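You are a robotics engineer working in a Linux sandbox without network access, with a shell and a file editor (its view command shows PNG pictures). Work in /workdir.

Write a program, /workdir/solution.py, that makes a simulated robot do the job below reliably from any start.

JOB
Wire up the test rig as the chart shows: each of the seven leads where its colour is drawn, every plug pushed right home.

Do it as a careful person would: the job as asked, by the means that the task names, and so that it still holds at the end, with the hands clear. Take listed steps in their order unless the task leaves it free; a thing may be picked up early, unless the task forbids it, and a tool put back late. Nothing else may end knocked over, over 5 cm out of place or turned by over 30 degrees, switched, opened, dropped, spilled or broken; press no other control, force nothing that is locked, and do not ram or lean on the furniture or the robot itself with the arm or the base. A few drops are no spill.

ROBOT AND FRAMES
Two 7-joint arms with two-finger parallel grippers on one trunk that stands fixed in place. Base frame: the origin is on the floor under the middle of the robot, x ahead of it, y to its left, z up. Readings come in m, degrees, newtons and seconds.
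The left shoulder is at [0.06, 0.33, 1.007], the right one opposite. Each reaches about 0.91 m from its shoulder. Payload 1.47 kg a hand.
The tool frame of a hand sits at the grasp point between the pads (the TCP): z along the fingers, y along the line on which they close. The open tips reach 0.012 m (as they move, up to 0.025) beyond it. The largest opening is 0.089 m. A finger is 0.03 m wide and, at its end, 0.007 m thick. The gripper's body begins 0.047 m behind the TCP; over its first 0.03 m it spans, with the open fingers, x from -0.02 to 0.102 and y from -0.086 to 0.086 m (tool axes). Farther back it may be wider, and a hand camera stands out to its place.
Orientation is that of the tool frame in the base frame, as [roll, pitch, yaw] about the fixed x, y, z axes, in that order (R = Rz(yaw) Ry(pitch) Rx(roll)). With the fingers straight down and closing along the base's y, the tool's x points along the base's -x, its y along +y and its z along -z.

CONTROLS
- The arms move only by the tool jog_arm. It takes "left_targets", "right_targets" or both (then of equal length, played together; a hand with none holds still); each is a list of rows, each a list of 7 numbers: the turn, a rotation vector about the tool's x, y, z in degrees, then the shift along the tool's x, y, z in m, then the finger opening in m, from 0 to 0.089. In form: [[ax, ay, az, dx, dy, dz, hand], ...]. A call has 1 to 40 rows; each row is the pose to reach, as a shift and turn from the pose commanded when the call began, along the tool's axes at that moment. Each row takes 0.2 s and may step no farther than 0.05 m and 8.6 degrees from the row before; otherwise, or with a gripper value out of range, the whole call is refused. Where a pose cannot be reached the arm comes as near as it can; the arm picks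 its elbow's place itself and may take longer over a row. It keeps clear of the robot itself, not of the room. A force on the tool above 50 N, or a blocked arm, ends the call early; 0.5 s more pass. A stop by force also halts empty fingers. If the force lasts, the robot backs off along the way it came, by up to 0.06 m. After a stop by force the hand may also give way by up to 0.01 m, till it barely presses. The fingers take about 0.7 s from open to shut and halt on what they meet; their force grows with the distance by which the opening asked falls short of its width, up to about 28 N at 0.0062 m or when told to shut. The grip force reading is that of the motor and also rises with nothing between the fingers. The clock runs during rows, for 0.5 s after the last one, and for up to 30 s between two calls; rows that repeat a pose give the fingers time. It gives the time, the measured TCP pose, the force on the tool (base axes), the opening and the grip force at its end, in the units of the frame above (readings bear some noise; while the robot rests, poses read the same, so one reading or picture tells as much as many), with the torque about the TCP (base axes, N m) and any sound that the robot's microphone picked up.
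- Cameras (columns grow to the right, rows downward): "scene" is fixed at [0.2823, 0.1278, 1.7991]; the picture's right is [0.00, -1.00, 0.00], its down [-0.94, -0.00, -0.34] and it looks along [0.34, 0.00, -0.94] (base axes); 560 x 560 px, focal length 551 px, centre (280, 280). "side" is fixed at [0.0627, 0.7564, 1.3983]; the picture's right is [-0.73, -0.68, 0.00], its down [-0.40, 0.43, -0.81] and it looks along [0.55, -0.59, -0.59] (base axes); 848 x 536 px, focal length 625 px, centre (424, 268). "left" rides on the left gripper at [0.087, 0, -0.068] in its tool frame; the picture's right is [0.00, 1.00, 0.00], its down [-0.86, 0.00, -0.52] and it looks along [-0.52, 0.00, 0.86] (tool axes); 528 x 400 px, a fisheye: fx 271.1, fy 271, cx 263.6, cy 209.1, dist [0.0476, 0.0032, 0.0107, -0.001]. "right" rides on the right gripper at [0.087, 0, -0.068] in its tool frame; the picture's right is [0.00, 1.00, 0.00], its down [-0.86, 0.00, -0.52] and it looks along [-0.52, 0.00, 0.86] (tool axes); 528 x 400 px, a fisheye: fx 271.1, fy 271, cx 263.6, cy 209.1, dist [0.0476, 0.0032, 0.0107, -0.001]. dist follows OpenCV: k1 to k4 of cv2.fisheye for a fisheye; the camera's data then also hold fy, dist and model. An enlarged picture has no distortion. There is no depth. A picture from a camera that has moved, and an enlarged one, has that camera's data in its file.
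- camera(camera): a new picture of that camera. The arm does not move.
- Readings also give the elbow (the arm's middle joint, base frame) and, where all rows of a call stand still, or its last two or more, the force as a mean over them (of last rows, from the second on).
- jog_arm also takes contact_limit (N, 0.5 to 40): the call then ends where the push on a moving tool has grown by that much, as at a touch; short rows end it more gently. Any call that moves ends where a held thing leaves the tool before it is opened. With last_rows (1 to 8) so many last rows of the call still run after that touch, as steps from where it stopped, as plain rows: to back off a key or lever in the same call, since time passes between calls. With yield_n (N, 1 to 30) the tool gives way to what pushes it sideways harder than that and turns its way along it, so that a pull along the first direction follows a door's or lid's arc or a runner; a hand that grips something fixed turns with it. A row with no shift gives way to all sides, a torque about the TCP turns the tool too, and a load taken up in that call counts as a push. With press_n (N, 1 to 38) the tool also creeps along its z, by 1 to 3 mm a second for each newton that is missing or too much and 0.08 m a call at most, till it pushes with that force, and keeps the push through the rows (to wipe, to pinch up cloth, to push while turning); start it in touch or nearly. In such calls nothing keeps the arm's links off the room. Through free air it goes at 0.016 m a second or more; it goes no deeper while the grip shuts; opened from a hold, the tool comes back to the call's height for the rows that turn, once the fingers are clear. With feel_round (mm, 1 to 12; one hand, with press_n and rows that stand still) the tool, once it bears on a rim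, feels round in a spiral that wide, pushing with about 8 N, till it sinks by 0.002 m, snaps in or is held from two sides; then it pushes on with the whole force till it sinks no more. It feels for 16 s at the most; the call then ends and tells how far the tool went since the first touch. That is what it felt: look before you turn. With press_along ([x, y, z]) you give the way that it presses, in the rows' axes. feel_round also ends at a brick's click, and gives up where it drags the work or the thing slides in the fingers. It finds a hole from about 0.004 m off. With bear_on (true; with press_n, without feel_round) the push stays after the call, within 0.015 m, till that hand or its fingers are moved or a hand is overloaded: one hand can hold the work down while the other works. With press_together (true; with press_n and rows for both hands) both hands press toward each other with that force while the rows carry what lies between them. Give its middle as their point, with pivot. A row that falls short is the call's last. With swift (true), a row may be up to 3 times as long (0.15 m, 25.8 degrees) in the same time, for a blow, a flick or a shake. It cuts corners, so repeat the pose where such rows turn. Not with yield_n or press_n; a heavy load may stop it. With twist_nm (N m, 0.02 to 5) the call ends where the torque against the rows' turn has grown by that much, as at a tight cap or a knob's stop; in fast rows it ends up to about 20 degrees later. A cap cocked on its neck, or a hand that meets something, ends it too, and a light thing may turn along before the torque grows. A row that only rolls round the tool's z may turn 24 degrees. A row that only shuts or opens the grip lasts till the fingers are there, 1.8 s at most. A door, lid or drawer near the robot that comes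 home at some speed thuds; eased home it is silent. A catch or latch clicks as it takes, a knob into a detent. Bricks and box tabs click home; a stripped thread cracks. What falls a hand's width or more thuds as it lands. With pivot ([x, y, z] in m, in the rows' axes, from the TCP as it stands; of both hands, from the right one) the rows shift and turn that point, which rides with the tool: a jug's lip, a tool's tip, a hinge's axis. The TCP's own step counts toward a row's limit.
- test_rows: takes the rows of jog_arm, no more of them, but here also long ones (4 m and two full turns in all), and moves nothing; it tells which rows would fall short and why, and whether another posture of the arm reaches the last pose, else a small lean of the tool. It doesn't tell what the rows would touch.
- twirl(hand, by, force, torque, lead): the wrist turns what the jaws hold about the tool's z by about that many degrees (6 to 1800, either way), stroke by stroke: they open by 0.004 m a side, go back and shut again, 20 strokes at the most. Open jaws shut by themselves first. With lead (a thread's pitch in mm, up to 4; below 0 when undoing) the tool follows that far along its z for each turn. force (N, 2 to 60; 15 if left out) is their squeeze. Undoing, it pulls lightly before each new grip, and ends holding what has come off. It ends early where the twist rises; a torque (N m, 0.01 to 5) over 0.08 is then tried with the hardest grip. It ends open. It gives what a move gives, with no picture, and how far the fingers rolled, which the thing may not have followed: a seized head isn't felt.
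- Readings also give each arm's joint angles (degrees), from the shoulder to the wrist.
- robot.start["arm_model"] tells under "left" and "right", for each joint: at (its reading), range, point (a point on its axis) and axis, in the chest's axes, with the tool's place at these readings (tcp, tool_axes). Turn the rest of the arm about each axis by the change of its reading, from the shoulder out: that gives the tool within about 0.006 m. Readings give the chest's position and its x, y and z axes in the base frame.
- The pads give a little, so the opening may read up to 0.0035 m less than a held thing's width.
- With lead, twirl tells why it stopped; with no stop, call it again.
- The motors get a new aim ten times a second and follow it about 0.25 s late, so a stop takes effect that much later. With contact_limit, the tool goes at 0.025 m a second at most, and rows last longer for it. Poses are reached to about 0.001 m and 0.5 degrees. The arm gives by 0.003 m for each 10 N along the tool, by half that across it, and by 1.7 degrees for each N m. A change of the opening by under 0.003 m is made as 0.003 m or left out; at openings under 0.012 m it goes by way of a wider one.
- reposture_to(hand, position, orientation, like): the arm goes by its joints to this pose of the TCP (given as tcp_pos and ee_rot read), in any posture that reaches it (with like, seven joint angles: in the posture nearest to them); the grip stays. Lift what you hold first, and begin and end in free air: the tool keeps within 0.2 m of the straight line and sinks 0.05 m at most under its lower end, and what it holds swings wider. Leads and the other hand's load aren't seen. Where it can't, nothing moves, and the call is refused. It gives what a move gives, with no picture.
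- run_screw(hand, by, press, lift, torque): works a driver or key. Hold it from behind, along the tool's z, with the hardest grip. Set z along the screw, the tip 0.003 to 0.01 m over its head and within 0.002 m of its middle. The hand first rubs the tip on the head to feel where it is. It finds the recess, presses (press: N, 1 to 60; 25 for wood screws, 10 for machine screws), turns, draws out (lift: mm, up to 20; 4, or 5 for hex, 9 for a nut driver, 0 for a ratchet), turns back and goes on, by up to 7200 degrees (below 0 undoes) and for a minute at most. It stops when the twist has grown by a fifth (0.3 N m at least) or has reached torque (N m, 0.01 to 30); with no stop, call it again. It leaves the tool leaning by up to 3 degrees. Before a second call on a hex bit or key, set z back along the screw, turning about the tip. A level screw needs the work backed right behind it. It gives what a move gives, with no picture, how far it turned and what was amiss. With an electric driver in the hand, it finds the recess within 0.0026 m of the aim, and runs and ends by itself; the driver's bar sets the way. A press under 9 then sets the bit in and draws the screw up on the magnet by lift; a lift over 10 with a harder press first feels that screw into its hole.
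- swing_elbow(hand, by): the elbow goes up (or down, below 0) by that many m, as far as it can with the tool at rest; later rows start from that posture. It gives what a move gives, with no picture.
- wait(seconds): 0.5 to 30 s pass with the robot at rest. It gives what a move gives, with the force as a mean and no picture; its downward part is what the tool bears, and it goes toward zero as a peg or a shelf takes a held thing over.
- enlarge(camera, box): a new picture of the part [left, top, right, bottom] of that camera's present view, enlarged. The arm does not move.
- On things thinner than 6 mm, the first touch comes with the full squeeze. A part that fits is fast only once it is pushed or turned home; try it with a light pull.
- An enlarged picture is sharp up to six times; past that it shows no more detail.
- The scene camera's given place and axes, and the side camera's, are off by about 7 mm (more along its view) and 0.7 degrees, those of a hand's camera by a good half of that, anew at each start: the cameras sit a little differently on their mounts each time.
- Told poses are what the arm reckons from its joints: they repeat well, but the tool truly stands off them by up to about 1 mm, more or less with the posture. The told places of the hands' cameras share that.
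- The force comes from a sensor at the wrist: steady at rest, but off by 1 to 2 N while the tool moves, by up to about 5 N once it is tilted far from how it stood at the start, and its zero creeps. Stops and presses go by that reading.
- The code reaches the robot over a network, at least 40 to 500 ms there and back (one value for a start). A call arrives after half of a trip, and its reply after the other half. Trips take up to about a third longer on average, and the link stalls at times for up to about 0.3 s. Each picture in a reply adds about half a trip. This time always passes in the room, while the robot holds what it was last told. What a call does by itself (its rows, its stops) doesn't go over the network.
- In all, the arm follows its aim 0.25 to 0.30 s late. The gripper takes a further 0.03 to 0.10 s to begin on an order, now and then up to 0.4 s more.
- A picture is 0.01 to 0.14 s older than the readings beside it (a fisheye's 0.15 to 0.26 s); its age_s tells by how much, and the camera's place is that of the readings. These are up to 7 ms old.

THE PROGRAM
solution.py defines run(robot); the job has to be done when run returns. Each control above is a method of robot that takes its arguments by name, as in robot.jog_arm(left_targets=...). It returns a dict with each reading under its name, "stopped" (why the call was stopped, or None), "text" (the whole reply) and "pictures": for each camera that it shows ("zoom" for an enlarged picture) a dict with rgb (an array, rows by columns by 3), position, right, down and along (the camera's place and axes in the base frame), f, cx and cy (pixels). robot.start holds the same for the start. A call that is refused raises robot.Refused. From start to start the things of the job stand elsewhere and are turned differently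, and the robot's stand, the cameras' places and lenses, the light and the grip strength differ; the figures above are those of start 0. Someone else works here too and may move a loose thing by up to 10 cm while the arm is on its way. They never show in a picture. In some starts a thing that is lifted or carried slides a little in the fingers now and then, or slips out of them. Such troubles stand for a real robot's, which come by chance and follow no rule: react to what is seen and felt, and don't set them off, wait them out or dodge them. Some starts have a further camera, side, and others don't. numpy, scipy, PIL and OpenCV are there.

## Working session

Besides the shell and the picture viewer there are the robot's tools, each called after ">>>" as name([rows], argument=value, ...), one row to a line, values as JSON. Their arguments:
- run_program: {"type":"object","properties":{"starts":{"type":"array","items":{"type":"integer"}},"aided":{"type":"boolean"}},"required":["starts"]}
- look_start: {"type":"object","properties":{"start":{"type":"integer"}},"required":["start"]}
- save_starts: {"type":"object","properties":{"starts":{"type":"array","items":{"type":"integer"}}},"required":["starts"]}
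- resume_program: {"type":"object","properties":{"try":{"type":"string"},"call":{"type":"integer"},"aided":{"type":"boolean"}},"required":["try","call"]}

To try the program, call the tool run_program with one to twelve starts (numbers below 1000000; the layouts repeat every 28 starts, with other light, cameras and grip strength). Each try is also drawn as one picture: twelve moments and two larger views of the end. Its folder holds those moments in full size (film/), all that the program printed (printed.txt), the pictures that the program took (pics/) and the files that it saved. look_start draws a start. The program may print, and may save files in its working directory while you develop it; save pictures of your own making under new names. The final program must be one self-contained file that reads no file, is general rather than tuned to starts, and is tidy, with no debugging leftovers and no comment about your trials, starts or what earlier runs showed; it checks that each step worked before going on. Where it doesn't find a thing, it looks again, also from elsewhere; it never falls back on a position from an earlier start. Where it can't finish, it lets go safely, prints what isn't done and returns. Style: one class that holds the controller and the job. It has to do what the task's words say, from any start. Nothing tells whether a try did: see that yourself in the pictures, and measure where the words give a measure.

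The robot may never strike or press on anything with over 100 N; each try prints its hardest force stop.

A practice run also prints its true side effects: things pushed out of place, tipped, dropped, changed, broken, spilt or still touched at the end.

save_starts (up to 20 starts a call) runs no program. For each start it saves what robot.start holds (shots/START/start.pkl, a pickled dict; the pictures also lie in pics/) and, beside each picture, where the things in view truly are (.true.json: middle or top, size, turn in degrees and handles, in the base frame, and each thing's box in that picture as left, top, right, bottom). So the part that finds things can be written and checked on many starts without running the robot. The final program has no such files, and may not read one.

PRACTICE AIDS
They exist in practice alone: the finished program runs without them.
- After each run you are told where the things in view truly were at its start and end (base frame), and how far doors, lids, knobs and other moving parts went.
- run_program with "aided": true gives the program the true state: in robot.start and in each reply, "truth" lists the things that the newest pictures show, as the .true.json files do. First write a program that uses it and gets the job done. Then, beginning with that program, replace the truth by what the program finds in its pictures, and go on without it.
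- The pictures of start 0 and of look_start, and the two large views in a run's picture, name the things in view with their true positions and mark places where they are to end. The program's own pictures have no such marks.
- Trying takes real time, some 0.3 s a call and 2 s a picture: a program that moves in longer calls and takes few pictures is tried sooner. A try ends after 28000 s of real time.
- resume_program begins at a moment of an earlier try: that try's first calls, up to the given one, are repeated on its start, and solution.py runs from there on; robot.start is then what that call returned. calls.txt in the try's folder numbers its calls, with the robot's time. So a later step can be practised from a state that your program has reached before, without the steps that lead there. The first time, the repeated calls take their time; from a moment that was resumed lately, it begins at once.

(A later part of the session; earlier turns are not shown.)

```bash
cd /workdir; sed -n 1,420p dev/main.py
```

```text
"""Wires up the test rig: each plug is found, gripped at a slant and pushed home in its socket.

Everything is planned in the rig's frame: its origin lies on the table under the jig's + socket,
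x points away from the robot, y to its left and z up. A pose of a hand is [x, y, z, yaw, lean,
roll] in m and degrees. Its point is the toe, the corner of the fingertips on the camera's side.
At yaw 0 the camera is on the side away from the robot, and a positive lean tips the fingers away
from the robot. A lying plug has the yaw of the hand that grips it with the camera over its cable.
"""
from collections import Counter
from functools import lru_cache
from itertools import product

import cv2
import numpy as np
from scipy import ndimage
from scipy.optimize import least_squares
from scipy.spatial.transform import Rotation

# The chart: colour, the hand that does it, and the sockets in the order in which they are filled.
LEADS = [
    ("black", "left", ("jig -", "supply -")),
    ("red", "left", ("supply +", "meter A")),
    ("yellow", "left", ("jig +", "meter COM")),
    ("grey", "left", ("supply 12V", "hub 12V")),
    ("white", "right", ("jig DATA", "hub 1")),
    ("green", "right", ("hub 2", "purple phone")),
    ("blue", "right", ("hub 3", "pink phone")),
]
# Faces that carry sockets: x from, x to, y from, y to, height, colour.
FACES = {
    "jig": (-0.072, 0.030, -0.069, 0.065, 0.037, (95, 98, 108)),
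    "hub": (-0.050, 0.010, -0.249, -0.102, 0.0355, (165, 168, 176)),
    "supply": (0.083, 0.212, -0.045, 0.065, 0.0708, (190, 187, 175)),
    "meter": (0.083, 0.212, -0.136, -0.054, 0.0448, (195, 105, 35)),
    "pink": (0.107, 0.116, -0.221, -0.156, 0.1495, (200, 130, 150)),
    "purple": (0.180, 0.189, -0.241, -0.176, 0.1497, (100, 65, 150)),
}
# Sockets: face, x, y, kind of plug.
SOCKETS = {
    "jig -": ("jig", 0.0, 0.0432, "banana"),
    "jig +": ("jig", 0.0, 0.0, "banana"),
    "jig DATA": ("jig", 0.0, -0.0442, "C"),
    "hub 12V": ("hub", -0.0238, -0.1224, "barrel"),
    "hub 1": ("hub", -0.0238, -0.1586, "A"),
    "hub 2": ("hub", -0.0238, -0.1936, "A"),
    "hub 3": ("hub", -0.0238, -0.2288, "A"),
    "supply +": ("supply", 0.1005, 0.0463, "banana"),
    "supply -": ("supply", 0.1005, 0.0111, "banana"),
    "supply 12V": ("supply", 0.1005, -0.0240, "barrel"),
    "meter A": ("meter", 0.1005, -0.0752, "banana"),
    "meter COM": ("meter", 0.1005, -0.1134, "banana"),
    "pink phone": ("pink", 0.1116, -0.1885, "C"),
    "purple phone": ("purple", 0.1848, -0.2085, "C"),
}
RED_RINGS = ("jig +", "supply +", "meter A")
# The table, and the rest of the rig (board, circuit, knobs, phone stands), as x, x, y, y, height.
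TABLE = (-0.149, 0.5, -0.9, 0.408, 0.0)
FITTINGS = [
    (-0.083, 0.218, -0.258, 0.071, 0.010),
    (-0.064, -0.024, -0.058, 0.056, 0.045),
    (0.135, 0.167, -0.030, 0.052, 0.090),
    (0.135, 0.165, -0.110, -0.080, 0.060),
    (0.097, 0.126, -0.228, -0.149, 0.052),
    (0.170, 0.199, -0.248, -0.169, 0.052),
]
# The room that belongs to the neighbouring work places.
NEIGHBOURS = [
    (-0.11, 0.5, -0.9, -0.607, 0.05),
    (0.13, 0.5, -0.9, -0.607, 0.28),
    (-0.02, 0.5, 0.42, 0.7, 0.04),
]
# Plugs as they lie: width, height and length of the body, and length of the metal tip.
PLUGS = {
    "banana": (0.012, 0.012, 0.032, 0.016),
    "barrel": (0.012, 0.012, 0.028, 0.010),
    "A": (0.017, 0.009, 0.027, 0.008),
    "C": (0.013, 0.008, 0.024, 0.006),
    "A on edge": (0.009, 0.017, 0.027, 0.008),
    "C on edge": (0.008, 0.013, 0.024, 0.006),
}
# Colours against the table's, as logarithms of red over green and of blue over green.
TINTS = {"red": (1.12, 0.0), "yellow": (0.12, -1.21), "green": (-0.84, -0.49), "blue": (-0.57, 0.75)}
SIDE = {"left": 1, "right": -1}
TABLE_HEIGHT = 0.75
MIDDLE = -0.095  # of the rig, in y
CELL = 0.002
OPEN = 0.089
SLANT = 30.0  # of the fingers from upright, when they grip a lying plug to push it in
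TOE = np.array([0.015, 0.0, 0.025])  # in the tool frame
CAMERA = np.array([0.087, 0.0, -0.068])
CAMERA_AXES = np.array([[0.0, 1.0, 0.0], [-0.856, 0.0, -0.517], [-0.517, 0.0, 0.856]])
UP = np.array([0.0, 0.0, 1.0])


def heading(yaw):
    """Where the tip of a lying plug points, and the direction across it."""
    cos, sin = np.cos(np.radians(yaw)), np.sin(np.radians(yaw))
    return np.array([-cos, -sin, 0.0]), np.array([-sin, cos, 0.0])


def attitude(pose):
    turn = Rotation.from_euler("ZXY", [pose[3], pose[5], -pose[4]], degrees=True)
    return turn.as_matrix() * [1, -1, -1]


def raised(pose, by):
    return pose + np.array([0, 0, by, 0, 0, 0])


def wrapped(angle):
    return (angle + 180) % 360 - 180


def mesh(x0, x1, y0, y1, step):
    xs = x0 + step * np.arange(round((x1 - x0) / step) + 1)
    ys = y0 + step * np.arange(round((y1 - y0) / step) + 1)
    return np.meshgrid(xs, ys, indexing="ij")


def points(x, y, z):
    return np.stack(np.broadcast_arrays(x, y, z), -1)


def project(picture, where):
    """Pixels at which a picture shows points."""
    seen = (np.asarray(where) - picture["position"]) @ picture["axes"].T
    if picture.get("model") == "fisheye":
        radius = np.maximum(np.hypot(seen[..., 0], seen[..., 1]), 1e-9)
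        angle = np.arctan2(radius, seen[..., 2])
        scale = angle * np.polyval([*picture["dist"][::-1], 1], angle ** 2) / radius
    else:
        scale = 1 / np.maximum(seen[..., 2], 1e-6)
    focal = picture["f"], picture.get("fy", picture["f"])
    return seen[..., :2] * scale[..., None] * focal + (picture["cx"], picture["cy"])


def sample(picture, where):
    """A picture's colours at a grid of points; black where it does not show them."""
    pixels = np.clip(project(picture, where), -9, 9999).astype(np.float32)
    return cv2.remap(picture["rgb"], pixels, None, cv2.INTER_LINEAR).astype(np.float32)


def shades(rgb):
    """Brightness, red over green and blue over green, as logarithms."""
    logs = np.log(rgb + 6)
    return points(logs.mean(-1), logs[..., 0] - logs[..., 1], logs[..., 2] - logs[..., 1])


def ramp(value, low, high):
    return np.clip((value - low) / (high - low), 0, 1)


class Wiring:
    """The controller of both arms, and the job."""

    def __init__(self, robot):
        self.robot = robot
        self.state = dict(robot.start)
        self.lens = {hand: robot.start["pictures"][hand] for hand in SIDE}
        self.joints = {hand: np.array(robot.start["arm_model"][hand]["point"]) for hand in SIDE}
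        self.origin, self.axes = np.array([0.55, 0.13, TABLE_HEIGHT]), np.eye(3)
        self.mount = {hand: np.zeros(6) for hand in SIDE}
        self.gap = {hand: OPEN for hand in SIDE}
        self.sockets = {name: np.array([x, y, FACES[face][4]])
                        for name, (face, x, y, _) in SOCKETS.items()}
        self.drift = {hand: 0.0 for hand in SIDE}
        self.filled = set()
        self.snapped = False
        self.yaw = {hand: -180.0 * side for hand, side in SIDE.items()}
        self.map_room()

    # ---------------------------------------------------------------- the room

    def map_room(self):
        """Height maps of what a plug can lie on, and of what a hand has to stay above."""
        x, y = self.cells = mesh(-0.4, 0.5, -0.9, 0.7, CELL)

        def heights(boxes):
            return np.max([np.where((x >= x0) & (x <= x1) & (y >= y0) & (y <= y1), top, -0.5)
                           for x0, x1, y0, y1, top, *_ in boxes], axis=0)

        self.ground = heights([TABLE, *FITTINGS, *FACES.values()])
        chart = np.where((y > -0.2) & (x > 0.195), np.minimum((x - 0.195) * 1.8, 0.27), -0.5)
        solid = np.max([self.ground, heights(NEIGHBOURS), chart], axis=0)
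        self.solid = ndimage.maximum_filter(solid, 3)

    def height(self, table, x, y):
        rows = np.clip(np.rint((x + 0.4) / CELL).astype(int), 0, table.shape[0] - 1)
        columns = np.clip(np.rint((y + 0.9) / CELL).astype(int), 0, table.shape[1] - 1)
        return table[rows, columns]

    def obstacles(self, cables=False):
        """The height map with the plugs that stand in the rig, and the arches of their cables."""
        x, y = self.cells
        table = self.solid
        for name in self.filled:
            place = self.sockets[name]
            distance = np.hypot(x - place[0], y - place[1])
            above = np.minimum(0.08, 0.11 - distance) if cables else np.where(distance < 0.011, 0.045, -1)
            table = np.maximum(table, place[2] + above)
        return table

    @staticmethod
    def hand_boxes(gap):
        """The hand as boxes along the tool's axes, from its toe; the fingers come first."""
        half = gap / 2
        boxes = np.reshape([(-0.015, 0.015, half, half + 0.007, -0.045, 0.025),
                            (-0.010, 0.010, half + 0.007, half + 0.014, -0.045, 0.017),
                            (-0.010, 0.010, 0.03, 0.053 + 0.75 * half, -0.065, -0.028),
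                            (-0.030, 0.030, 0.0, 0.054, -0.100, -0.047),
                            (-0.038, 0.038, 0.0, 0.054, -0.160, -0.100),
                            (-0.058, -0.030, 0.0, 0.020, -0.122, -0.080),
                            (0.074, 0.102, 0.0, 0.014, -0.095, -0.061),
                            (-0.050, 0.050, 0.0, 0.050, -0.290, -0.170)], (-1, 3, 2))
        return [box * [[1], [side], [1]] - TOE[:, None] for box in boxes for side in (1, -1)]

    @classmethod
    @lru_cache
    def outline(cls, gap, boxes=None, spacing=0.014):
        """Points on the hand, or on its first boxes."""
        cloud = []
        for box in cls.hand_boxes(gap)[:boxes]:
            axes = [np.linspace(a, b, 2 + int(abs(b - a) / spacing)) for a, b in box]
            cloud += [p for p in product(*axes) if any(v in (a[0], a[-1]) for v, a in zip(p, axes))]
        return np.array(cloud)

    def clearance(self, pose, outline, table):
        """How far the hand stays above a height map."""
        x, y, z = (outline @ attitude(pose).T + pose[:3]).T
        return (z - self.height(table, x, y)).min()

    # ---------------------------------------------------------------- moving

    def call(self, name, **arguments):
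        reply = getattr(self.robot, name)(**arguments)
        self.state.update(reply)
        self.snapped |= "snap" in reply["text"]
        return reply

    def tool(self, pose):
        """The TCP and the tool's axes in the base frame."""
        axes = self.axes @ attitude(pose)
        return self.origin + self.axes @ pose[:3] - axes @ TOE, axes

    def pose(self, hand):
        """The pose that a hand reports."""
        axes = Rotation.from_euler("xyz", self.state[hand + "_ee_rot"], degrees=True).as_matrix()
        toe = (np.array(self.state[hand + "_tcp_pos"]) + axes @ TOE - self.origin) @ self.axes
        turn = Rotation.from_matrix(self.axes.T @ axes * [1, -1, -1])
        yaw, roll, pitch = turn.as_euler("ZXY", degrees=True)
        return np.array([*toe, self.yaw[hand] + wrapped(yaw - self.yaw[hand]), -pitch, roll])

    def steps(self, hand, way, step, turn):
        poses = [self.pose(hand)]
        for pose in way:
            change = pose - poses[-1]
            count = max(np.linalg.norm(change[:3]) / step, np.linalg.norm(change[3:]) / turn)
            poses += list(np.linspace(poses[-1], pose, int(np.ceil(count - 1e-6)) + 1)[1:])
        return poses[1:] or poses

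    def rows(self, hand, poses, gaps=None):
        place, axes = self.tool(self.pose(hand))
        rows, last = [], np.zeros(3)
        for pose, gap in zip(poses, gaps or [self.gap[hand]] * len(poses)):
            there, turned = self.tool(pose)
            turn = Rotation.from_matrix(axes.T @ turned).as_rotvec(degrees=True)
            if np.linalg.norm(turn - last) > 180:
                turn = turn - 360 * turn / np.linalg.norm(turn)
            rows.append([float(v) for v in (*turn, *(there - place) @ axes, gap)])
            last = turn
        return {hand + "_targets": rows}

    def move(self, hand, *way, gap=None, step=0.04, **options):
        """Moves through poses; returns why it stopped short, or None."""
        if gap is not None:
            self.gap[hand] = gap
        poses = self.steps(hand, way, step, 7.0)
        while poses:
            part, poses = poses[:39], poses[39:]
            rows = self.rows(hand, part + part[-1:])
            self.yaw[hand] = (self.pose(hand)[3] + part[-1][3]) / 2
            stopped = self.call("jog_arm", **rows, **options)["stopped"]
            self.yaw[hand] = self.pose(hand)[3]
            if stopped:
                return stopped
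        return None

    def go(self, hand, *way, **options):
        """A move through free air, which has to arrive."""
        for part in (way, way[-1:]):
            stopped = self.move(hand, *part, **options)
            miss = self.pose(hand) - way[-1]
            if stopped:
                break
            if np.linalg.norm(miss[:3]) < 0.003 and np.linalg.norm(miss[3:]) < 2.5:
                return
        raise RuntimeError(f"the {hand} hand did not arrive ({stopped or 'out of reach'})")

    def fingers(self, hand, gap):
        """Opens or shuts the fingers where they are; returns the opening reached."""
        self.gap[hand] = gap = min(gap, OPEN)
        self.call("jog_arm", **{hand + "_targets": [[0, 0, 0, 0, 0, 0, gap]] * 2})
        return self.state[hand + "_finger_gap"]

    def in_reach(self, hand, pose, spare=0.025):
        """A quick guess whether the arm is long enough and its wrist turns far enough."""
        shoulder, _, _, elbow, wrist, _, flange = self.joints[hand]
        upper, fore = np.linalg.norm(elbow - shoulder), np.linalg.norm(wrist - elbow)
        offset = np.linalg.norm((flange - wrist)[:2])
        place, axes = self.tool(pose)
        way = place - 0.247 * axes[:, 2] - shoulder - self.state["chest position"]
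        along = way @ axes[:, 2]
        span = np.hypot(along, np.linalg.norm(way - along * axes[:, 2]) - offset)
        if not 0.12 < span < upper + fore - spare:
            return False
        swing = np.degrees(np.arccos((fore ** 2 + span ** 2 - upper ** 2) / (2 * fore * span)))
        turn = SIDE[hand] * (pose[3] - np.degrees(np.arctan2(way[1], way[0])))
        return -185 - 0.7 * swing < turn < 110

    def can_follow(self, hand, way):
        """Asks the robot whether the arm can follow these poses from where it is."""
        poses = self.steps(hand, way, 0.25, 40.0)[:40]
        try:
            reply = self.robot.test_rows(**self.rows(hand, poses))
        except self.robot.Refused:
            return False
        return "fall short" not in reply["text"]

    def route(self, hand, start, end, gap):
        """Poses that lead from one pose to another, within reach and high over what lies between."""
        table, outline = self.obstacles(cables=True), self.outline(gap)
        for lean in (-90, 0, 20, 40):
            tops = [np.array([*pose[:2], 0, pose[3], max(pose[4], lean), pose[5]]) for pose in (start, end)]
            needed = 0.045 - min(self.clearance(pose, outline, table) for pose in np.linspace(*tops, 15))
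            tops[0][2], tops[1][2] = max(needed, start[2]), max(needed, end[2])
            if all(self.in_reach(hand, pose, 0.015) for pose in np.linspace(*tops, 5)):
                break
        up, down = (raised(pose, min(top[2] - pose[2], 0.05)) for pose, top in zip((start, end), tops))
        return [up, *tops, down, end]

    def travel(self, hand, end, gap=OPEN):
        way = self.route(hand, self.pose(hand), end, max(gap, self.gap[hand]))
        if self.pose(hand)[2] < 0.05 and gap != self.gap[hand]:
            self.go(hand, way.pop(0))
        self.go(hand, *way, gap=gap)

    def rest_pose(self, hand):
        place = (np.array([0.33, 0.47 * SIDE[hand], 1.05]) - self.origin) @ self.axes
        return np.array([*place, -90 * SIDE[hand], 0, 0])

    def rest(self, hand):
        """Takes the arm aside, into a posture with the elbow out and far from the joints' ends."""
        pose = self.rest_pose(hand)
        if self.pose(hand)[2] < 0.28:
            self.move(hand, *self.route(hand, self.pose(hand), pose, OPEN), gap=OPEN)
        place, axes = self.tool(pose)
        self.call("reposture_to", hand=hand, position=place.tolist(),
                  orientation=Rotation.from_matrix(axes).as_euler("xyz", degrees=True).tolist(),
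                  like=[-60, 30, 60, 120, -50, 60, -50])
        self.yaw[hand] = pose[3]

    def touch_down(self, hand, pose, lowest=-0.003):
        """Lowers the hand over a pose till it meets something; returns how far above it that is."""
        fast = np.arange(self.pose(hand)[2] - pose[2], 0.007, -0.004)[1:]
        heights = [*fast, *np.arange(0.007, lowest, -0.0015), lowest]
        self.move(hand, *[raised(pose, height) for height in heights], contact_limit=3)
        return self.pose(hand)[2] - pose[2]

    # ---------------------------------------------------------------- looking

    def photograph(self, hand, about=None, radius=None):
        """A picture from a hand's camera, enlarged round a point if one is given."""
        if about is None:
            picture = self.call("camera", camera=hand)["pictures"][hand]
        else:
            pose = self.pose(hand)
            lens = dict(self.lens[hand], position=pose[:3] + attitude(pose) @ (CAMERA - TOE),
                        axes=CAMERA_AXES @ attitude(pose).T)
            size = np.array(lens["rgb"].shape[1::-1])
            half = min(lens["f"] * np.arctan(radius / np.linalg.norm(about - lens["position"])),
                       size[1] / 2)
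            middle = np.clip(project(lens, about), half, size - half)
            box = [int(v) for v in (*middle - half, *middle + half)]
            picture = self.call("enlarge", camera=hand, box=box)["pictures"]["zoom"]
        return dict(picture, hand=hand, pose=self.pose(hand), gap=self.state[hand + "_finger_gap"])

    def placed(self, picture, mount=None):
        """A picture with its camera's true place and axes in the rig's frame."""
        mount = self.mount[picture["hand"]] if mount is None else mount
        axes = np.array([picture["right"], picture["down"], picture["along"]])
        position = (picture["position"] + mount[:3] @ axes - self.origin) @ self.axes
        axes = Rotation.from_rotvec(mount[3:]).as_matrix() @ axes @ self.axes
        return dict(picture, position=position, axes=axes)

    def aim(self, hand, target, height, yaws, leans=(18, 8, -4, -16, -28)):
        """Brings the camera that high over a point's level, to see it past the fingers."""
        table, outline = self.obstacles(cables=True), self.outline(OPEN)
        ray = np.array([-np.sin(np.radians(20)), 0, np.cos(np.radians(20))])
        for lean, yaw, more in sorted(product(leans, yaws, (0, 0.05, 0.1)), key=lambda choice: (
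                abs(choice[0] - leans[0]) + abs(choice[1] - yaws[0]) / 5 + 250 * choice[2])):
            pose = np.array([0, 0, 0, yaw, lean, 0.0])
            sight = attitude(pose) @ ray
            pose[:3] = target + sight * (height + more) / sight[2] - attitude(pose) @ (CAMERA - TOE)
            if (self.in_reach(hand, pose) and self.clearance(pose, outline, table) > 0.015
                    and self.can_follow(hand, self.route(hand, self.pose(hand), pose, OPEN))):
                self.travel(hand, pose)
                return True
        return False

    # ---------------------------------------------------------------- finding the rig

    @staticmethod
    def drawing(face, x, y):
        """What a face of the rig looks like at a grid of points."""
        x0, x1, y0, y1, _, colour = FACES[face]
        dark, metal, red, wood = (38, 38, 40), (150, 150, 150), (190, 45, 40), (140, 105, 60)
        image = np.full(x.shape + (3,), wood, np.float32)
        image[(x > x0) & (x < x1) & (y > y0) & (y < y1)] = colour
        for name, (owner, sx, sy, kind) in SOCKETS.items():
            if owner != face:
```

```bash
cd /workdir; sed -n 420,960p dev/main.py
```

```text
            if owner != face:
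                continue
            radius = np.hypot(x - sx, y - sy)
            if kind == "banana":
                image[(radius > 0.005) & (radius < 0.00875)] = red if name in RED_RINGS else dark
                image[radius < 0.0023] = dark
            elif kind == "barrel":
                image[radius < 0.0035] = dark
            else:
                deep, wide = (0.0027, 0.0065) if kind == "A" else (0.0017, 0.0046)
                beyond = np.maximum(abs(x - sx) - deep, abs(y - sy) - wide)
                image[beyond < 0.0008] = metal
                image[beyond < 0] = dark
        return image

    def guess_rig(self, pictures):
        """Moves the frame to where the faces match these pictures best."""
        step, reach, best = 0.003, 75, (-np.inf,)
        weights = np.float32([0.12, 1, 1])
        for yaw in range(-16, 17, 4):
            turn = Rotation.from_euler("z", yaw, degrees=True).as_matrix()
            score = 0
            for face, picture in product(("jig", "hub", "supply", "meter"), pictures):
                x0, x1, y0, y1, top, _ = FACES[face]
                x, y = mesh(x0 - 0.012, x1 + 0.012, y0 - 0.012, y1 + 0.012, step)
                pattern = cv2.GaussianBlur(shades(self.drawing(face, x, y)) * weights, (0, 0), 0.8)
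                x, y = mesh(x[0, 0] - reach * step, x[-1, 0] + reach * step,
                            y[0, 0] - reach * step, y[0, -1] + reach * step, step)
                image = shades(sample(self.placed(picture), points(x, y, top) @ turn.T)) * weights
                match = cv2.matchTemplate(image, pattern, cv2.TM_CCOEFF_NORMED)
                score = score + cv2.dilate(match, np.ones((3, 3)))
            if score.max() > best[0]:
                best = score.max(), np.unravel_index(score.argmax(), score.shape), turn
        _, cell, turn = best
        self.axes = self.axes @ turn
        self.origin = self.origin + self.axes @ [*(np.array(cell) - reach) * step, 0]

    def spot_socket(self, picture, name, reach):
        """The pixel at which a socket shows within reach of its expected place, or None."""
        face, sx, sy, _ = SOCKETS[name]
        step = 0.00025
        deep = 0.004 if "phone" in name else 0.011
        pattern = self.drawing(face, *mesh(sx - deep, sx + deep, sy - 0.011, sy + 0.011, step))
        x, y = mesh(-deep - reach, deep + reach, -0.011 - reach, 0.011 + reach, step)
        match = cv2.matchTemplate(sample(picture, points(x, y, 0) + self.sockets[name]),
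                                  cv2.GaussianBlur(pattern, (0, 0), 2), cv2.TM_CCOEFF_NORMED)
        if match.max() < 0.7:
            return None
        shift = np.array(np.unravel_index(match.argmax(), match.shape)) * step - reach
        return project(picture, self.sockets[name] + [*shift, 0])

    def fit_rig(self, pictures, reach):
        """Fits the rig's place and the cameras' mounts to the sockets; tells if they agree."""
        sightings = []
        for picture in pictures:
            placed = self.placed(picture)
            pixels = {name: self.spot_socket(placed, name, reach) for name in SOCKETS}
            pixels = {name: pixel for name, pixel in pixels.items() if pixel is not None}
            if len(pixels) >= 3:
                sightings.append((picture, np.array([self.sockets[name] for name in pixels]),
                                  np.array(list(pixels.values()))))
        if not sightings:
            return False
        origin, axes = self.origin, self.axes

        def misses(values):
            self.origin = origin + values[:3]
            self.axes = axes @ Rotation.from_rotvec(values[3] * UP).as_matrix()
            self.mount = {"left": values[4:10], "right": values[10:]}
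            errors = [(project(self.placed(picture), places) - pixels).ravel() / picture["f"] / 0.002
                      for picture, places, pixels in sightings]
            priors = values[4:] / np.tile([0.002] * 3 + [0.004] * 3, 2)
            level = np.full(30, (self.origin[2] - TABLE_HEIGHT) / 0.0015)
            return np.concatenate([*errors, priors, level])

        guess = np.concatenate([np.zeros(4), self.mount["left"], self.mount["right"]])
        errors = misses(least_squares(misses, guess, loss="soft_l1", x_scale=0.001).x)
        counts = [sum(len(places) for picture, places, _ in sightings if picture["hand"] == hand)
                  for hand in {picture["hand"] for picture in pictures}]
        return min(counts) >= 15 and np.median(abs(errors)) < 1.2

    def survey(self):
        """Finds the rig and calibrates both hand cameras on it."""
        first = [dict(self.lens[hand], hand=hand) for hand in SIDE]
        for hand in SIDE:
            self.rest(hand)
        middle = np.array([0.06, -0.09, 0.05])
        self.guess_rig(first)
        for attempt in range(3):
            pictures = []
            for hand, side in SIDE.items():
                for yaw, leans in ((-180, (-16, -28)), (-170, (12, 2, -8, -20)), (-130, (8, -4, -16)),
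                                   (-95, (-12, -24)), (-55, (18, 8, -4))):
                    yaws = [side * (yaw + 12 * attempt + more) for more in (0, 15, 30)]
                    if self.aim(hand, middle, 0.31, yaws, leans):
                        pictures.append(self.photograph(hand, middle, 0.19))
                self.rest(hand)
            if attempt:
                self.guess_rig(pictures)
            if [self.fit_rig(pictures, reach) for reach in (0.014, 0.006, 0.003)][-1]:
                return
            self.mount = {hand: np.zeros(6) for hand in SIDE}
        raise RuntimeError("the rig was not found")

    # ---------------------------------------------------------------- finding plugs

    def hidden(self, picture, where):
        """Which of these points the hand's own fingers hide from its camera."""
        axes = attitude(picture["pose"])
        eye = (picture["position"] - picture["pose"][:3]) @ axes
        rays = ((where - picture["position"]) @ axes).astype(np.float32) + 1e-9
        hidden = False
        for box in self.hand_boxes(picture["gap"])[:6]:
            one, other = ((side - eye).astype(np.float32) / rays for side in box.T)
            enter, leave = np.minimum(one, other).max(-1), np.maximum(one, other).min(-1)
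            hidden = hidden | (np.maximum(enter, 0) < np.minimum(leave, 1))
        return hidden

    def view(self, picture, middle, radius, step):
        """A grid on the ground, and how much each point of it looks like each lead's colour."""
        picture = self.placed(picture)
        x, y = mesh(middle[0] - radius, middle[0] + radius, middle[1] - radius, middle[1] + radius, step)
        ground = self.height(self.ground, x, y)
        where = points(x, y, np.maximum(ground, 0) + 0.008)
        rgb = sample(picture, where)
        shade = shades(rgb)
        shade[..., 1:] = cv2.GaussianBlur(shade[..., 1:], (0, 0), 1.0)
        shown = (rgb.sum(-1) > 0) & (ground >= 0) & (self.height(self.solid, x, y) < ground + 0.05)
        shown &= ~self.hidden(picture, where)
        sight = picture["position"] - where
        for rise in np.arange(0.002, 0.15, 0.006):
            back = sight[..., :2] * rise / sight[..., 2:]
            shown &= self.height(self.ground, x + back[..., 0], y + back[..., 1]) < where[..., 2] + rise
        bare = shown & (ground == 0) & (shade[..., 0] > np.percentile(shade[..., 0], 90) - 0.9)
        table = np.median(shade[bare if bare.sum() > 100 else slice(None)].reshape(-1, 3), axis=0)
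        bare &= abs(shade - table)[..., 1:].max(-1) < 0.3
        skip = round(0.004 / step)
        coarse = np.where(bare[..., None], shade, table)[::skip, ::skip]
        shade -= cv2.resize(ndimage.median_filter(coarse, (13, 13, 1), mode="reflect"), x.shape[::-1])
        light, tint = shade[..., 0], shade[..., 1:]
        strength, coolness = np.linalg.norm(tint, axis=-1), tint[..., 1] - tint[..., 0]
        maps = {}
        for colour, wanted in TINTS.items():
            share = tint @ wanted / np.dot(wanted, wanted)
            agreement = share * np.linalg.norm(wanted) / (strength + 1e-6)
            maps[colour] = ramp(share, 0.25, 0.6) * ramp(agreement, 0.82, 0.92)
        plain = ramp(strength, 0.32, 0.22) * (ground < 0.02)
        maps["black"] = plain * ramp(light, -0.35, -0.7) * ramp(coolness, -0.01, 0.07)
        maps["white"] = plain * ramp(light, 0.08, 0.24)
        maps["grey"] = (plain * ramp(coolness, 0.045, 0.12)
                        * ramp(light, -0.75, -0.55) * ramp(light, 0.25, 0.12))
        return dict(x=x, y=y, step=step,
                    maps={colour: (like * shown).astype(np.float32) for colour, like in maps.items()})

    @staticmethod
    @lru_cache(None)
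    def plug_pattern(kind, yaw, step):
        """Weights that reward a plug's body and tail, and punish its colour all round it."""
        width, _, length, tip = PLUGS[kind]
        grid = points(*mesh(-0.04, 0.04, -0.04, 0.04, step), 0)
        along, across = (grid @ direction for direction in heading(yaw))
        across, end, side = abs(across), length / 2, width / 2

        def patch(back, front, inner, outer):
            inside = (ramp(along - back, -step / 2, step / 2) * ramp(front - along, -step / 2, step / 2)
                      * ramp(outer - across, -step / 2, step / 2) * (across >= inner))
            return inside / inside.sum()

        return (patch(-end, end, 0, side)
                - 0.6 * patch(-end, end, side + 0.0005, side + 0.004)
                - 0.25 * patch(end, end + 0.004, 0, side + 0.002)
                - 0.2 * patch(-end - 0.005, -end, 0.004, side + 0.002)
                + 0.25 * patch(-end - 0.016, -end, 0, 0.002)
                - 0.2 * patch(end + tip, end + tip + 0.008, 0, 0.004)).astype(np.float32)

    def detect(self, view, colour, kinds, yaws):
        """The loose plugs of a colour that a view shows, best first."""
        x, y, like = view["x"], view["y"], view["maps"][colour]
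        best = np.full(like.shape, -np.inf)
        choice = np.zeros(like.shape, int)
        choices = list(product(kinds, yaws))
        for index, (kind, yaw) in enumerate(choices):
            score = cv2.filter2D(like, -1, self.plug_pattern(kind, yaw, view["step"]),
                                 borderType=cv2.BORDER_CONSTANT)
            choice[score > best] = index
            best = np.maximum(best, score)
        for name in self.filled:
            best[np.hypot(x - self.sockets[name][0], y - self.sockets[name][1]) < 0.02] = -np.inf
        plugs = []
        while len(plugs) < 5 and best.max() > 0.45:
            cell = np.unravel_index(best.argmax(), best.shape)
            kind, yaw = choices[choice[cell]]
            place = np.array([x[cell], y[cell], max(self.height(self.ground, x[cell], y[cell]), 0)])
            plugs.append(dict(colour=colour, kind=kind, place=place, yaw=yaw, score=best[cell], view=view))
            along, across = ((points(x, y, 0) - place) @ way for way in heading(yaw))
            best[(along > -0.032) & (along < 0.025) & (abs(across) < 0.011)] = -np.inf
        return plugs

    def find_plugs(self, hand, colour, kinds, wanted):
        """Searches the hand's side of the table, then looks at the likeliest plugs from close by.

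        Returns the wide view, and the plugs of the wanted kind that a close view shows.
        """
        side, first = SIDE[hand], None
        shapes = [shape for shape in PLUGS if shape.split()[0] in kinds]
        for x, y, yaw in ((0.02, 0.32, -60), (0.05, 0.19, -100), (0.03, 0.03, -30), (0.1, 0.38, 0)):
            target = np.array([x, MIDDLE + side * y, 0])
            if not self.aim(hand, target, 0.33, [side * (yaw + more) for more in (0, 30, -30)]):
                continue
            wide = self.view(self.photograph(hand), target, 0.24, 0.001)
            first = first or wide
            guesses = self.detect(wide, colour, shapes, range(0, 360, 10))
            guesses.sort(key=lambda plug: 0.3 * (plug["place"][2] > 0.02) - plug["score"]
                         - 0.15 * (plug["kind"] == wanted))
            doubtful = []
            for guess in guesses[:3]:
                plugs = [plug for plug in self.look_closely(hand, shapes, guess)
                         if plug["kind"] == wanted or plug["kind"].endswith("on edge")]
                if plugs and plugs[0]["score"] > 0.85:
                    return first, [plug for plug in plugs if plug["score"] > 0.85]
                doubtful += [plug for plug in plugs if plug["score"] > 0.68]
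            if doubtful:
                return first, [max(doubtful, key=lambda plug: plug["score"])]
        raise RuntimeError(f"no loose {colour} plug was found")

    def look_closely(self, hand, shapes, guess):
        """The plugs that a close picture shows round the place of a guessed one."""
        side, place = SIDE[hand], guess["place"]
        yaw = np.clip(side * self.hand_yaw(hand, guess["yaw"]), -120, 40)
        if not self.aim(hand, place, 0.2, [side * (yaw + more) for more in (0, -25, 25, -55, 55)]):
            return []
        view = self.view(self.photograph(hand, place, 0.085), place, 0.08, 0.0005)
        return [plug for plug in self.detect(view, guess["colour"], shapes, range(0, 360, 4))
                if np.linalg.norm(plug["place"] - place) < 0.05]

    @staticmethod
    def lookup(view, image, spots):
        rows, columns = (np.rint((spots[..., axis] - view[name][0, 0]) / view["step"]).astype(int)
                         .clip(0, len(image) - 1) for axis, name in enumerate("xy"))
        return image[rows, columns]

    def litter(self, view, plug):
        """How high cables and plugs, other than this plug, lie at each point of a view."""
        def disc(size):
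            return cv2.getStructuringElement(cv2.MORPH_ELLIPSE, (round(size / view["step"] / 2) * 2 + 1,) * 2)

        width, _, length = PLUGS[plug["kind"]][:3]
        along, across = (abs((points(view["x"], view["y"], 0) - plug["place"]) @ way)
                         for way in heading(plug["yaw"]))
        beyond = np.maximum(along - length / 2, across - width / 2)
        own = view["maps"][plug["colour"]] > 0.5
        others = (np.max(list(view["maps"].values()), axis=0) > 0.5) & ~own
        own, others = (cv2.morphologyEx(mask.astype(np.uint8), cv2.MORPH_OPEN, disc(0.002))
                       for mask in (own & (beyond > 0.0015), others))
        thick = cv2.morphologyEx(own | others, cv2.MORPH_OPEN, disc(0.0075))
        crossing = cv2.dilate(others * (beyond < -0.002), disc(0.026)) & others
        return np.maximum((thick | crossing) * 0.012, (own | others) * 0.0045)

    def clutter(self, view, litter, place, yaw, kind):
        """The mean height of the litter in the room that the fingers need round a lying plug."""
        width, _, length, tip = PLUGS[kind]
        along, across = mesh(-length / 2 - 0.015, length / 2 + tip, -width / 2 - 0.015,
                             width / 2 + 0.015, 0.002)
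< truncated lines 264-290 >
...ips = self.obstacles(), self.litter(plug["view"], plug), []
        for flip, (lean, ahead), roll, shift, (room, aside) in product(
                (0, 180), ((-20, 0.007), (-8, 0.013), (8, 0.017), (20, 0.021), (35, 0.023)),
                (0, -10, 10, -20, 20), (0, 0.007, -0.007),
                ((0.01, 0), (0.01, 0.0025), (0.01, -0.0025), (0.005, 0))):
            yaw, gap = self.hand_yaw(hand, plug["yaw"] + flip), width + room
            place = plug["place"] + shift * forward + aside * sideways - ahead * heading(yaw)[0]
            pose = np.array([*place, yaw, lean, roll])
            pose[2] -= (self.outline(gap) @ attitude(pose)[2]).min()
            height, amount = self.rests_on(plug, litter, pose, gap)
            higher = height + ((gap + width) / 2 + 0.007) * np.sin(np.radians(abs(roll)))
            if higher < thickness - 0.003 and self.fits(hand, pose, gap, table):
                caught = self.rests_on(plug, litter, pose, width + 0.003)[1]
                grips.append((flip / 300 + abs(lean) / 80 + abs(roll) / 10 + abs(shift) * 70
                              + abs(aside) * 100 + (0.01 - room) * 100 + height * 200
                              + np.sqrt(amount + caught) / 5, pose, gap))
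        return sorted(grips, key=lambda grip: grip[0])

    def free_places(self, hand, plug, wide, tether):
        """Costs, places and turns by which a plug would come to lie in the open."""
        side, kind, places = SIDE[hand], plug["kind"], []
        litter = self.litter(wide, plug)
        litter[(wide["maps"][plug["colour"]] > 0.5) & (litter < 0.01)] *= 0.3
        for x, y, turn in product(np.arange(-0.105, 0.06, 0.015), np.arange(0.205, 0.47, 0.015),
                                  (0, -30, 30, -60, 60)):
            place, yaw = np.array([x, MIDDLE + side * y, 0]), plug["yaw"] + turn
            way, tail = place - plug["place"], place - 0.05 * heading(yaw)[0]
            if np.linalg.norm(way) > 0.025:
                places.append((abs(turn) / 60 + np.linalg.norm(way) * 4 + max(-way @ heading(yaw)[0], 0) * 8
                               + 5000 * self.clutter(wide, litter, place, yaw, kind)
                               + ramp(y, 0.25, 0.2) + 0.4 * ramp(x, -0.085, -0.105) + ramp(x, 0, 0.1)
                               + 15 * max(np.linalg.norm(tail - tether) - 0.24, 0), place, turn))
        table, good = self.obstacles(), []
        for cost, place, turn in sorted(places, key=lambda choice: choice[0]):
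            slants = [self.slant_pose(hand, dict(plug, place=place, yaw=plug["yaw"] + turn + more), 0.028)
                      for more in (0, -15, 15)]
            if len(good) < 30 and all(self.fits(hand, slant, 0.03, table) for slant in slants):
                good.append((cost, place, turn))
        return good

    def shift(self, hand, plug, wide, tether):
        """Carries a plug to a free place; False if the hand has no way to do so."""
        width, thickness = PLUGS[plug["kind"]][:2]
        table, plans = self.obstacles(), []
        for (cost, grip, gap), (more, place, turn) in product(
                self.steep_grips(hand, plug)[:20], self.free_places(hand, plug, wide, tether)):
            spin = Rotation.from_euler("z", turn, degrees=True)
            put = np.array([*place + spin.apply(grip[:3] - plug["place"]), grip[3] + turn, *grip[4:]])
            if self.fits(hand, put, gap, table):
                plans.append((cost + more, grip, gap, put, plug["yaw"] + turn))
        plans.sort(key=lambda plan: plan[0])
        for _, grip, gap, put, yaw in plans[:2] + plans[2::max(len(plans) // 8, 1)]:
            if self.can_follow(hand, [raised(grip, 0.06), grip, raised(put, 0.04), put]):
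                break
        else:
            return False
        met = self.reach_for(hand, grip, gap, thickness - 0.003)
        if self.fingers(hand, 0) < 0.0025:
            raise RuntimeError("the fingers shut on nothing")
        lead_in = raised(put, 0.02 + met) - [*0.03 * heading(yaw)[0], 0, 0, 0]
        lift = max(0.025 - self.clearance(pose, self.outline(width), table) + pose[2]
                   for pose in np.linspace(grip, lead_in, 15))
        self.go(hand, *[raised(pose, lift - pose[2]) for pose in (grip, lead_in)], lead_in,
                raised(put, 0.012 + met), step=0.03)
        self.touch_down(hand, put)
        self.let_go(hand)
        return True

    def nudge(self, hand, plug):
        """Drags a plug with the shut fingers on its back: away from a wall, or over onto its flat.

        False if the hand has no way to do so.
        """
        kind, place = plug["kind"], plug["place"]
        forward, sideways = heading(plug["yaw"])
        table, litter, ways, drags = self.obstacles(), self.litter(plug["view"], plug), [], []
        body = np.array([along * forward + across * sideways
                         for along in (-0.012, 0.012, 0.028) for across in (-0.002, 0.002)])
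        for angle in (-90, 90) if kind.endswith("on edge") else range(-120, 121, 30):
            way = 0.035 * heading(plug["yaw"] + angle)[0]
            x, y, _ = (place + body[:, None] + np.linspace(0.3 * way, way, 5)).T
            if ((self.height(self.ground, x, y) <= place[2]) & (self.height(self.ground, x, y) >= 0)).all():
                x, y, _ = (place + way + body[:, None] + 0.025 * np.array([sideways, -sideways])).T
                ways.append((abs(angle) / 150 + 3 * (self.height(self.ground, x, y) > 0).mean()
                             + 1000 * self.clutter(plug["view"], litter, place + way, plug["yaw"], kind), way))
        for (cost, way), turn, lean, roll, aside in product(
                ways, (0, 90, 180, 270), (0, -15, 15), (0, -12, 12), (0, 0.35, -0.35, 0.7, -0.7)):
            pose = np.array([0, 0, 0, self.hand_yaw(hand, plug["yaw"] + turn), lean, roll], float)
            spots = self.outline(0) @ attitude(pose).T
            sole = spots[spots[:, 2] < spots[:, 2].min() + 0.0005]
            offset = aside * max(np.ptp(sole @ sideways) / 2, 0.004)
            pose[:3] = place + offset * sideways + PLUGS[kind][1] * UP - sole.mean(0)
            end = pose + [*way, 0, 0, 0]
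            if self.fits(hand, pose, 0, table) and self.fits(hand, end, 0, table):
                drags.append((cost + abs(lean) / 40 + abs(roll) / 20 + abs(aside) + abs(pose[3]) / 500
                              + np.sqrt(self.rests_on(plug, litter, raised(pose, -0.002), 0)[1]) / 3, pose, end))
        for _, pose, end in sorted(drags, key=lambda drag: drag[0])[:30:3]:
            if self.can_follow(hand, [raised(pose, 0.06), pose, end]):
                self.travel(hand, raised(pose, 0.02), 0)
                met = self.touch_down(hand, pose, -0.006)
                self.call("jog_arm", **self.rows(hand, self.steps(hand, [raised(end, met)], 0.002, 7)),
                          press_n=3, press_along=(-attitude(pose)[2]).tolist())
                self.go(hand, raised(self.pose(hand), 0.05))
                return True
        return False

    # ---------------------------------------------------------------- plugging in

    def slant_pose(self, hand, plug, behind):
        """The pose that grips a lying plug to push it in, with the toe that far behind its front."""
        toe = plug["place"] + (PLUGS[plug["kind"]][2] / 2 - behind) * heading(plug["yaw"])[0]
        return np.array([*toe, self.hand_yaw(hand, plug["yaw"]), -SLANT, 0])

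    def socket_pose(self, hand, socket, behind, play=0.0):
        """The pose in which a plug's tip touches a socket, with the toe that far off its underside."""
        kind = SOCKETS[socket][3]
        width, thickness, _, tip = PLUGS[kind]
        poses = [np.array([*self.sockets[socket] + [0, self.drift[hand], tip + behind]
                           - (thickness / 2 - play) * heading(yaw)[0], yaw, 90 - SLANT, 0])
                 for yaw in ((0, 15, -15, 30, -30, 45, -45) if width == thickness else (0,))]
        table = self.obstacles()
        return max(poses, key=lambda pose: min(self.clearance(raised(pose, -tip), self.outline(width), table), 0))

    def reach_for(self, hand, pose, gap, highest):
        """Lowers the open fingers round a plug; returns how far above the pose they come to rest."""
        self.travel(hand, raised(pose, 0.025), gap)
        met = self.touch_down(hand, pose)
        if met > highest:
            raise RuntimeError("something lies under the fingers")
        return met

    def let_go(self, hand):
        self.fingers(hand, max(self.state[hand + "_finger_gap"], 0.012) + 0.008)
        self.move(hand, raised(self.pose(hand), 0.05))

    def press(self, hand, tip, rows, **options):
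        """Pushes the gripped plug down, with the hand giving way about its tip."""
        self.call("jog_arm", **{hand + "_targets": [[0, 0, 0, 0, 0, 0, 0]] * rows}, pivot=tip.tolist(),
                  press_along=(-attitude(self.pose(hand))[2]).tolist(), **options)

    def push_in(self, hand, socket, mouth):
        """Pushes the gripped plug home from over its socket; tells whether it snapped in."""
        width, _, _, length = PLUGS[SOCKETS[socket][3]]
        tip = TOE + (self.sockets[socket] - mouth[:3]) @ attitude(mouth)
        self.snapped = False
        for spiral in (6, 10):
            if self.move(hand, raised(mouth, 0.013), step=0.008):
                break
            self.press(hand, tip, 3, press_n=24, feel_round=spiral)
            for options in (dict(press_n=27, feel_round=2), dict(press_n=28, yield_n=2)):
                pose = self.pose(hand)
                if (self.snapped or not self.holds(hand, width) or mouth[2] - pose[2] < 0.3 * length
                        or np.linalg.norm((pose - mouth)[:2]) > 0.007):
                    break
                if self.clearance(pose, self.outline(width, 2), self.ground) < 0.0012:
                    self.fingers(hand, width + 0.003)
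                    self.move(hand, raised(pose, 0.004))
                    self.fingers(hand, 0)
                self.press(hand, tip, 8, **options)
            if self.snapped or not self.holds(hand, width):
                break
            self.move(hand, raised(self.pose(hand), mouth[2] + 0.013 - self.pose(hand)[2]), step=0.005)
        return self.snapped

    def holds(self, hand, width):
        return abs(self.state[hand + "_finger_gap"] - width) < 0.002

    def back_off(self, hand, width):
        """Leaves a plug in its socket, and draws the hand out from under the cable."""
        self.fingers(hand, width + 0.007)
        pose = self.pose(hand)
        away = pose - [*0.04 * attitude(pose)[:, 2], 0, 0, 0]
        self.go(hand, away, away + [-0.04, 0, 0.11, 0, -35, 0], step=0.02)

    def take(self, hand, plug, socket, fussy):
        """Grips a plug where it lies and pushes it home; False if there is no room for that grip.

        A fussy hand leaves a plug that touches another lead, since it may not lie level.
        """
        width, thickness, length, _ = PLUGS[plug["kind"]]
        behind = 0.022 if "phone" in socket else 0.028
        slant, gap = self.slant_pose(hand, plug, behind), width + 0.01
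        litter = self.litter(plug["view"], plug)
        forward, sideways = heading(plug["yaw"])
        flanks = plug["place"] + np.array([along * forward + side * (width / 2 + 0.003) * sideways
                                           for along in np.linspace(-0.6, 0.5, 24) * length for side in (1, -1)])
        above = raised(self.socket_pose(hand, socket, behind), 0.03)
        if not (plug["kind"] == SOCKETS[socket][3] and self.fits(hand, slant, gap, self.obstacles())
                and not (fussy and self.lookup(plug["view"], litter, flanks).any())
                and all(self.rests_on(plug, litter, slant, opening)[0] < (0.002 if fussy else thickness - 0.007)
                        for opening in (gap - 0.006, gap + 0.002))
                and self.can_follow(hand, [raised(slant, 0.06), slant, *self.route(hand, slant, above, width)])):
            return False
        met = self.reach_for(hand, slant, gap, thickness - 0.0065)
        opening = self.fingers(hand, 0)
        if abs(opening - width) > 0.0012:
            self.let_go(hand)
            if abs(opening - thickness) < 0.0012:
                return self.nudge(hand, dict(plug, kind=plug["kind"] + " on edge"))
            raise RuntimeError("the plug does not sit right in the fingers")
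        mouth = self.socket_pose(hand, socket, behind, met)
        stopped = self.move(hand, *self.route(hand, self.pose(hand), raised(mouth, 0.03), width), step=0.03)
        if not stopped and self.push_in(hand, socket, mouth):
            self.filled.add(socket)
            self.back_off(hand, width)
            return True
        if self.holds(hand, width):
            lead_in = raised(slant, 0.03) - [*0.02 * forward, 0, 0, 0]
            self.go(hand, *self.route(hand, self.pose(hand), lead_in, width), raised(slant, 0.015), step=0.03)
            self.touch_down(hand, slant)
        raise RuntimeError(stopped or "the plug did not go in")

    def connect(self, hand, colour, sockets, socket):
        """Fills a socket; a plug that cannot be gripped for that is first moved."""
        kinds = {SOCKETS[name][3] for name in sockets if name not in self.filled}
        tether = self.sockets[next((name for name in sockets if name in self.filled), socket)]
        used = Counter()
        for _ in range(7):
            try:
                wide, plugs = self.find_plugs(hand, colour, kinds, SOCKETS[socket][3])
                plugs.sort(key=lambda plug: (plug["kind"] not in kinds, SIDE[hand] * plug["place"][1]))
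                means = {"take": lambda plug: self.take(hand, plug, socket, not used["shift"]),
                         "shift": lambda plug: self.shift(hand, plug, wide, tether),
                         "nudge": lambda plug: self.nudge(hand, plug)}
                order = ["take", "shift", "nudge"] if plugs[0]["kind"] in kinds else ["nudge", "shift"]
                for name, plug in product(sorted(order, key=lambda name: used[name] // 2), plugs):
                    used[name] += 1
                    if means[name](plug):
                        break
                    used[name] -= 1
                else:
                    self.rest(hand)
            except (RuntimeError, self.robot.Refused) as trouble:
                print(f"{colour} to {socket}: {trouble}")
                self.let_go(hand)
            if socket in self.filled:
                return

    def run(self):
        self.survey()
        for hand in SIDE:
            for colour, owner, sockets in LEADS:
                for socket in sockets:
                    if owner == hand:
                        self.connect(hand, colour, sockets, socket)
            self.rest(hand)
        missing = [name for name in SOCKETS if name not in self.filled]
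        print("Not plugged in: " + ", ".join(missing) if missing else "All leads are plugged in.")


def run(robot):
    Wiring(robot).run()
```

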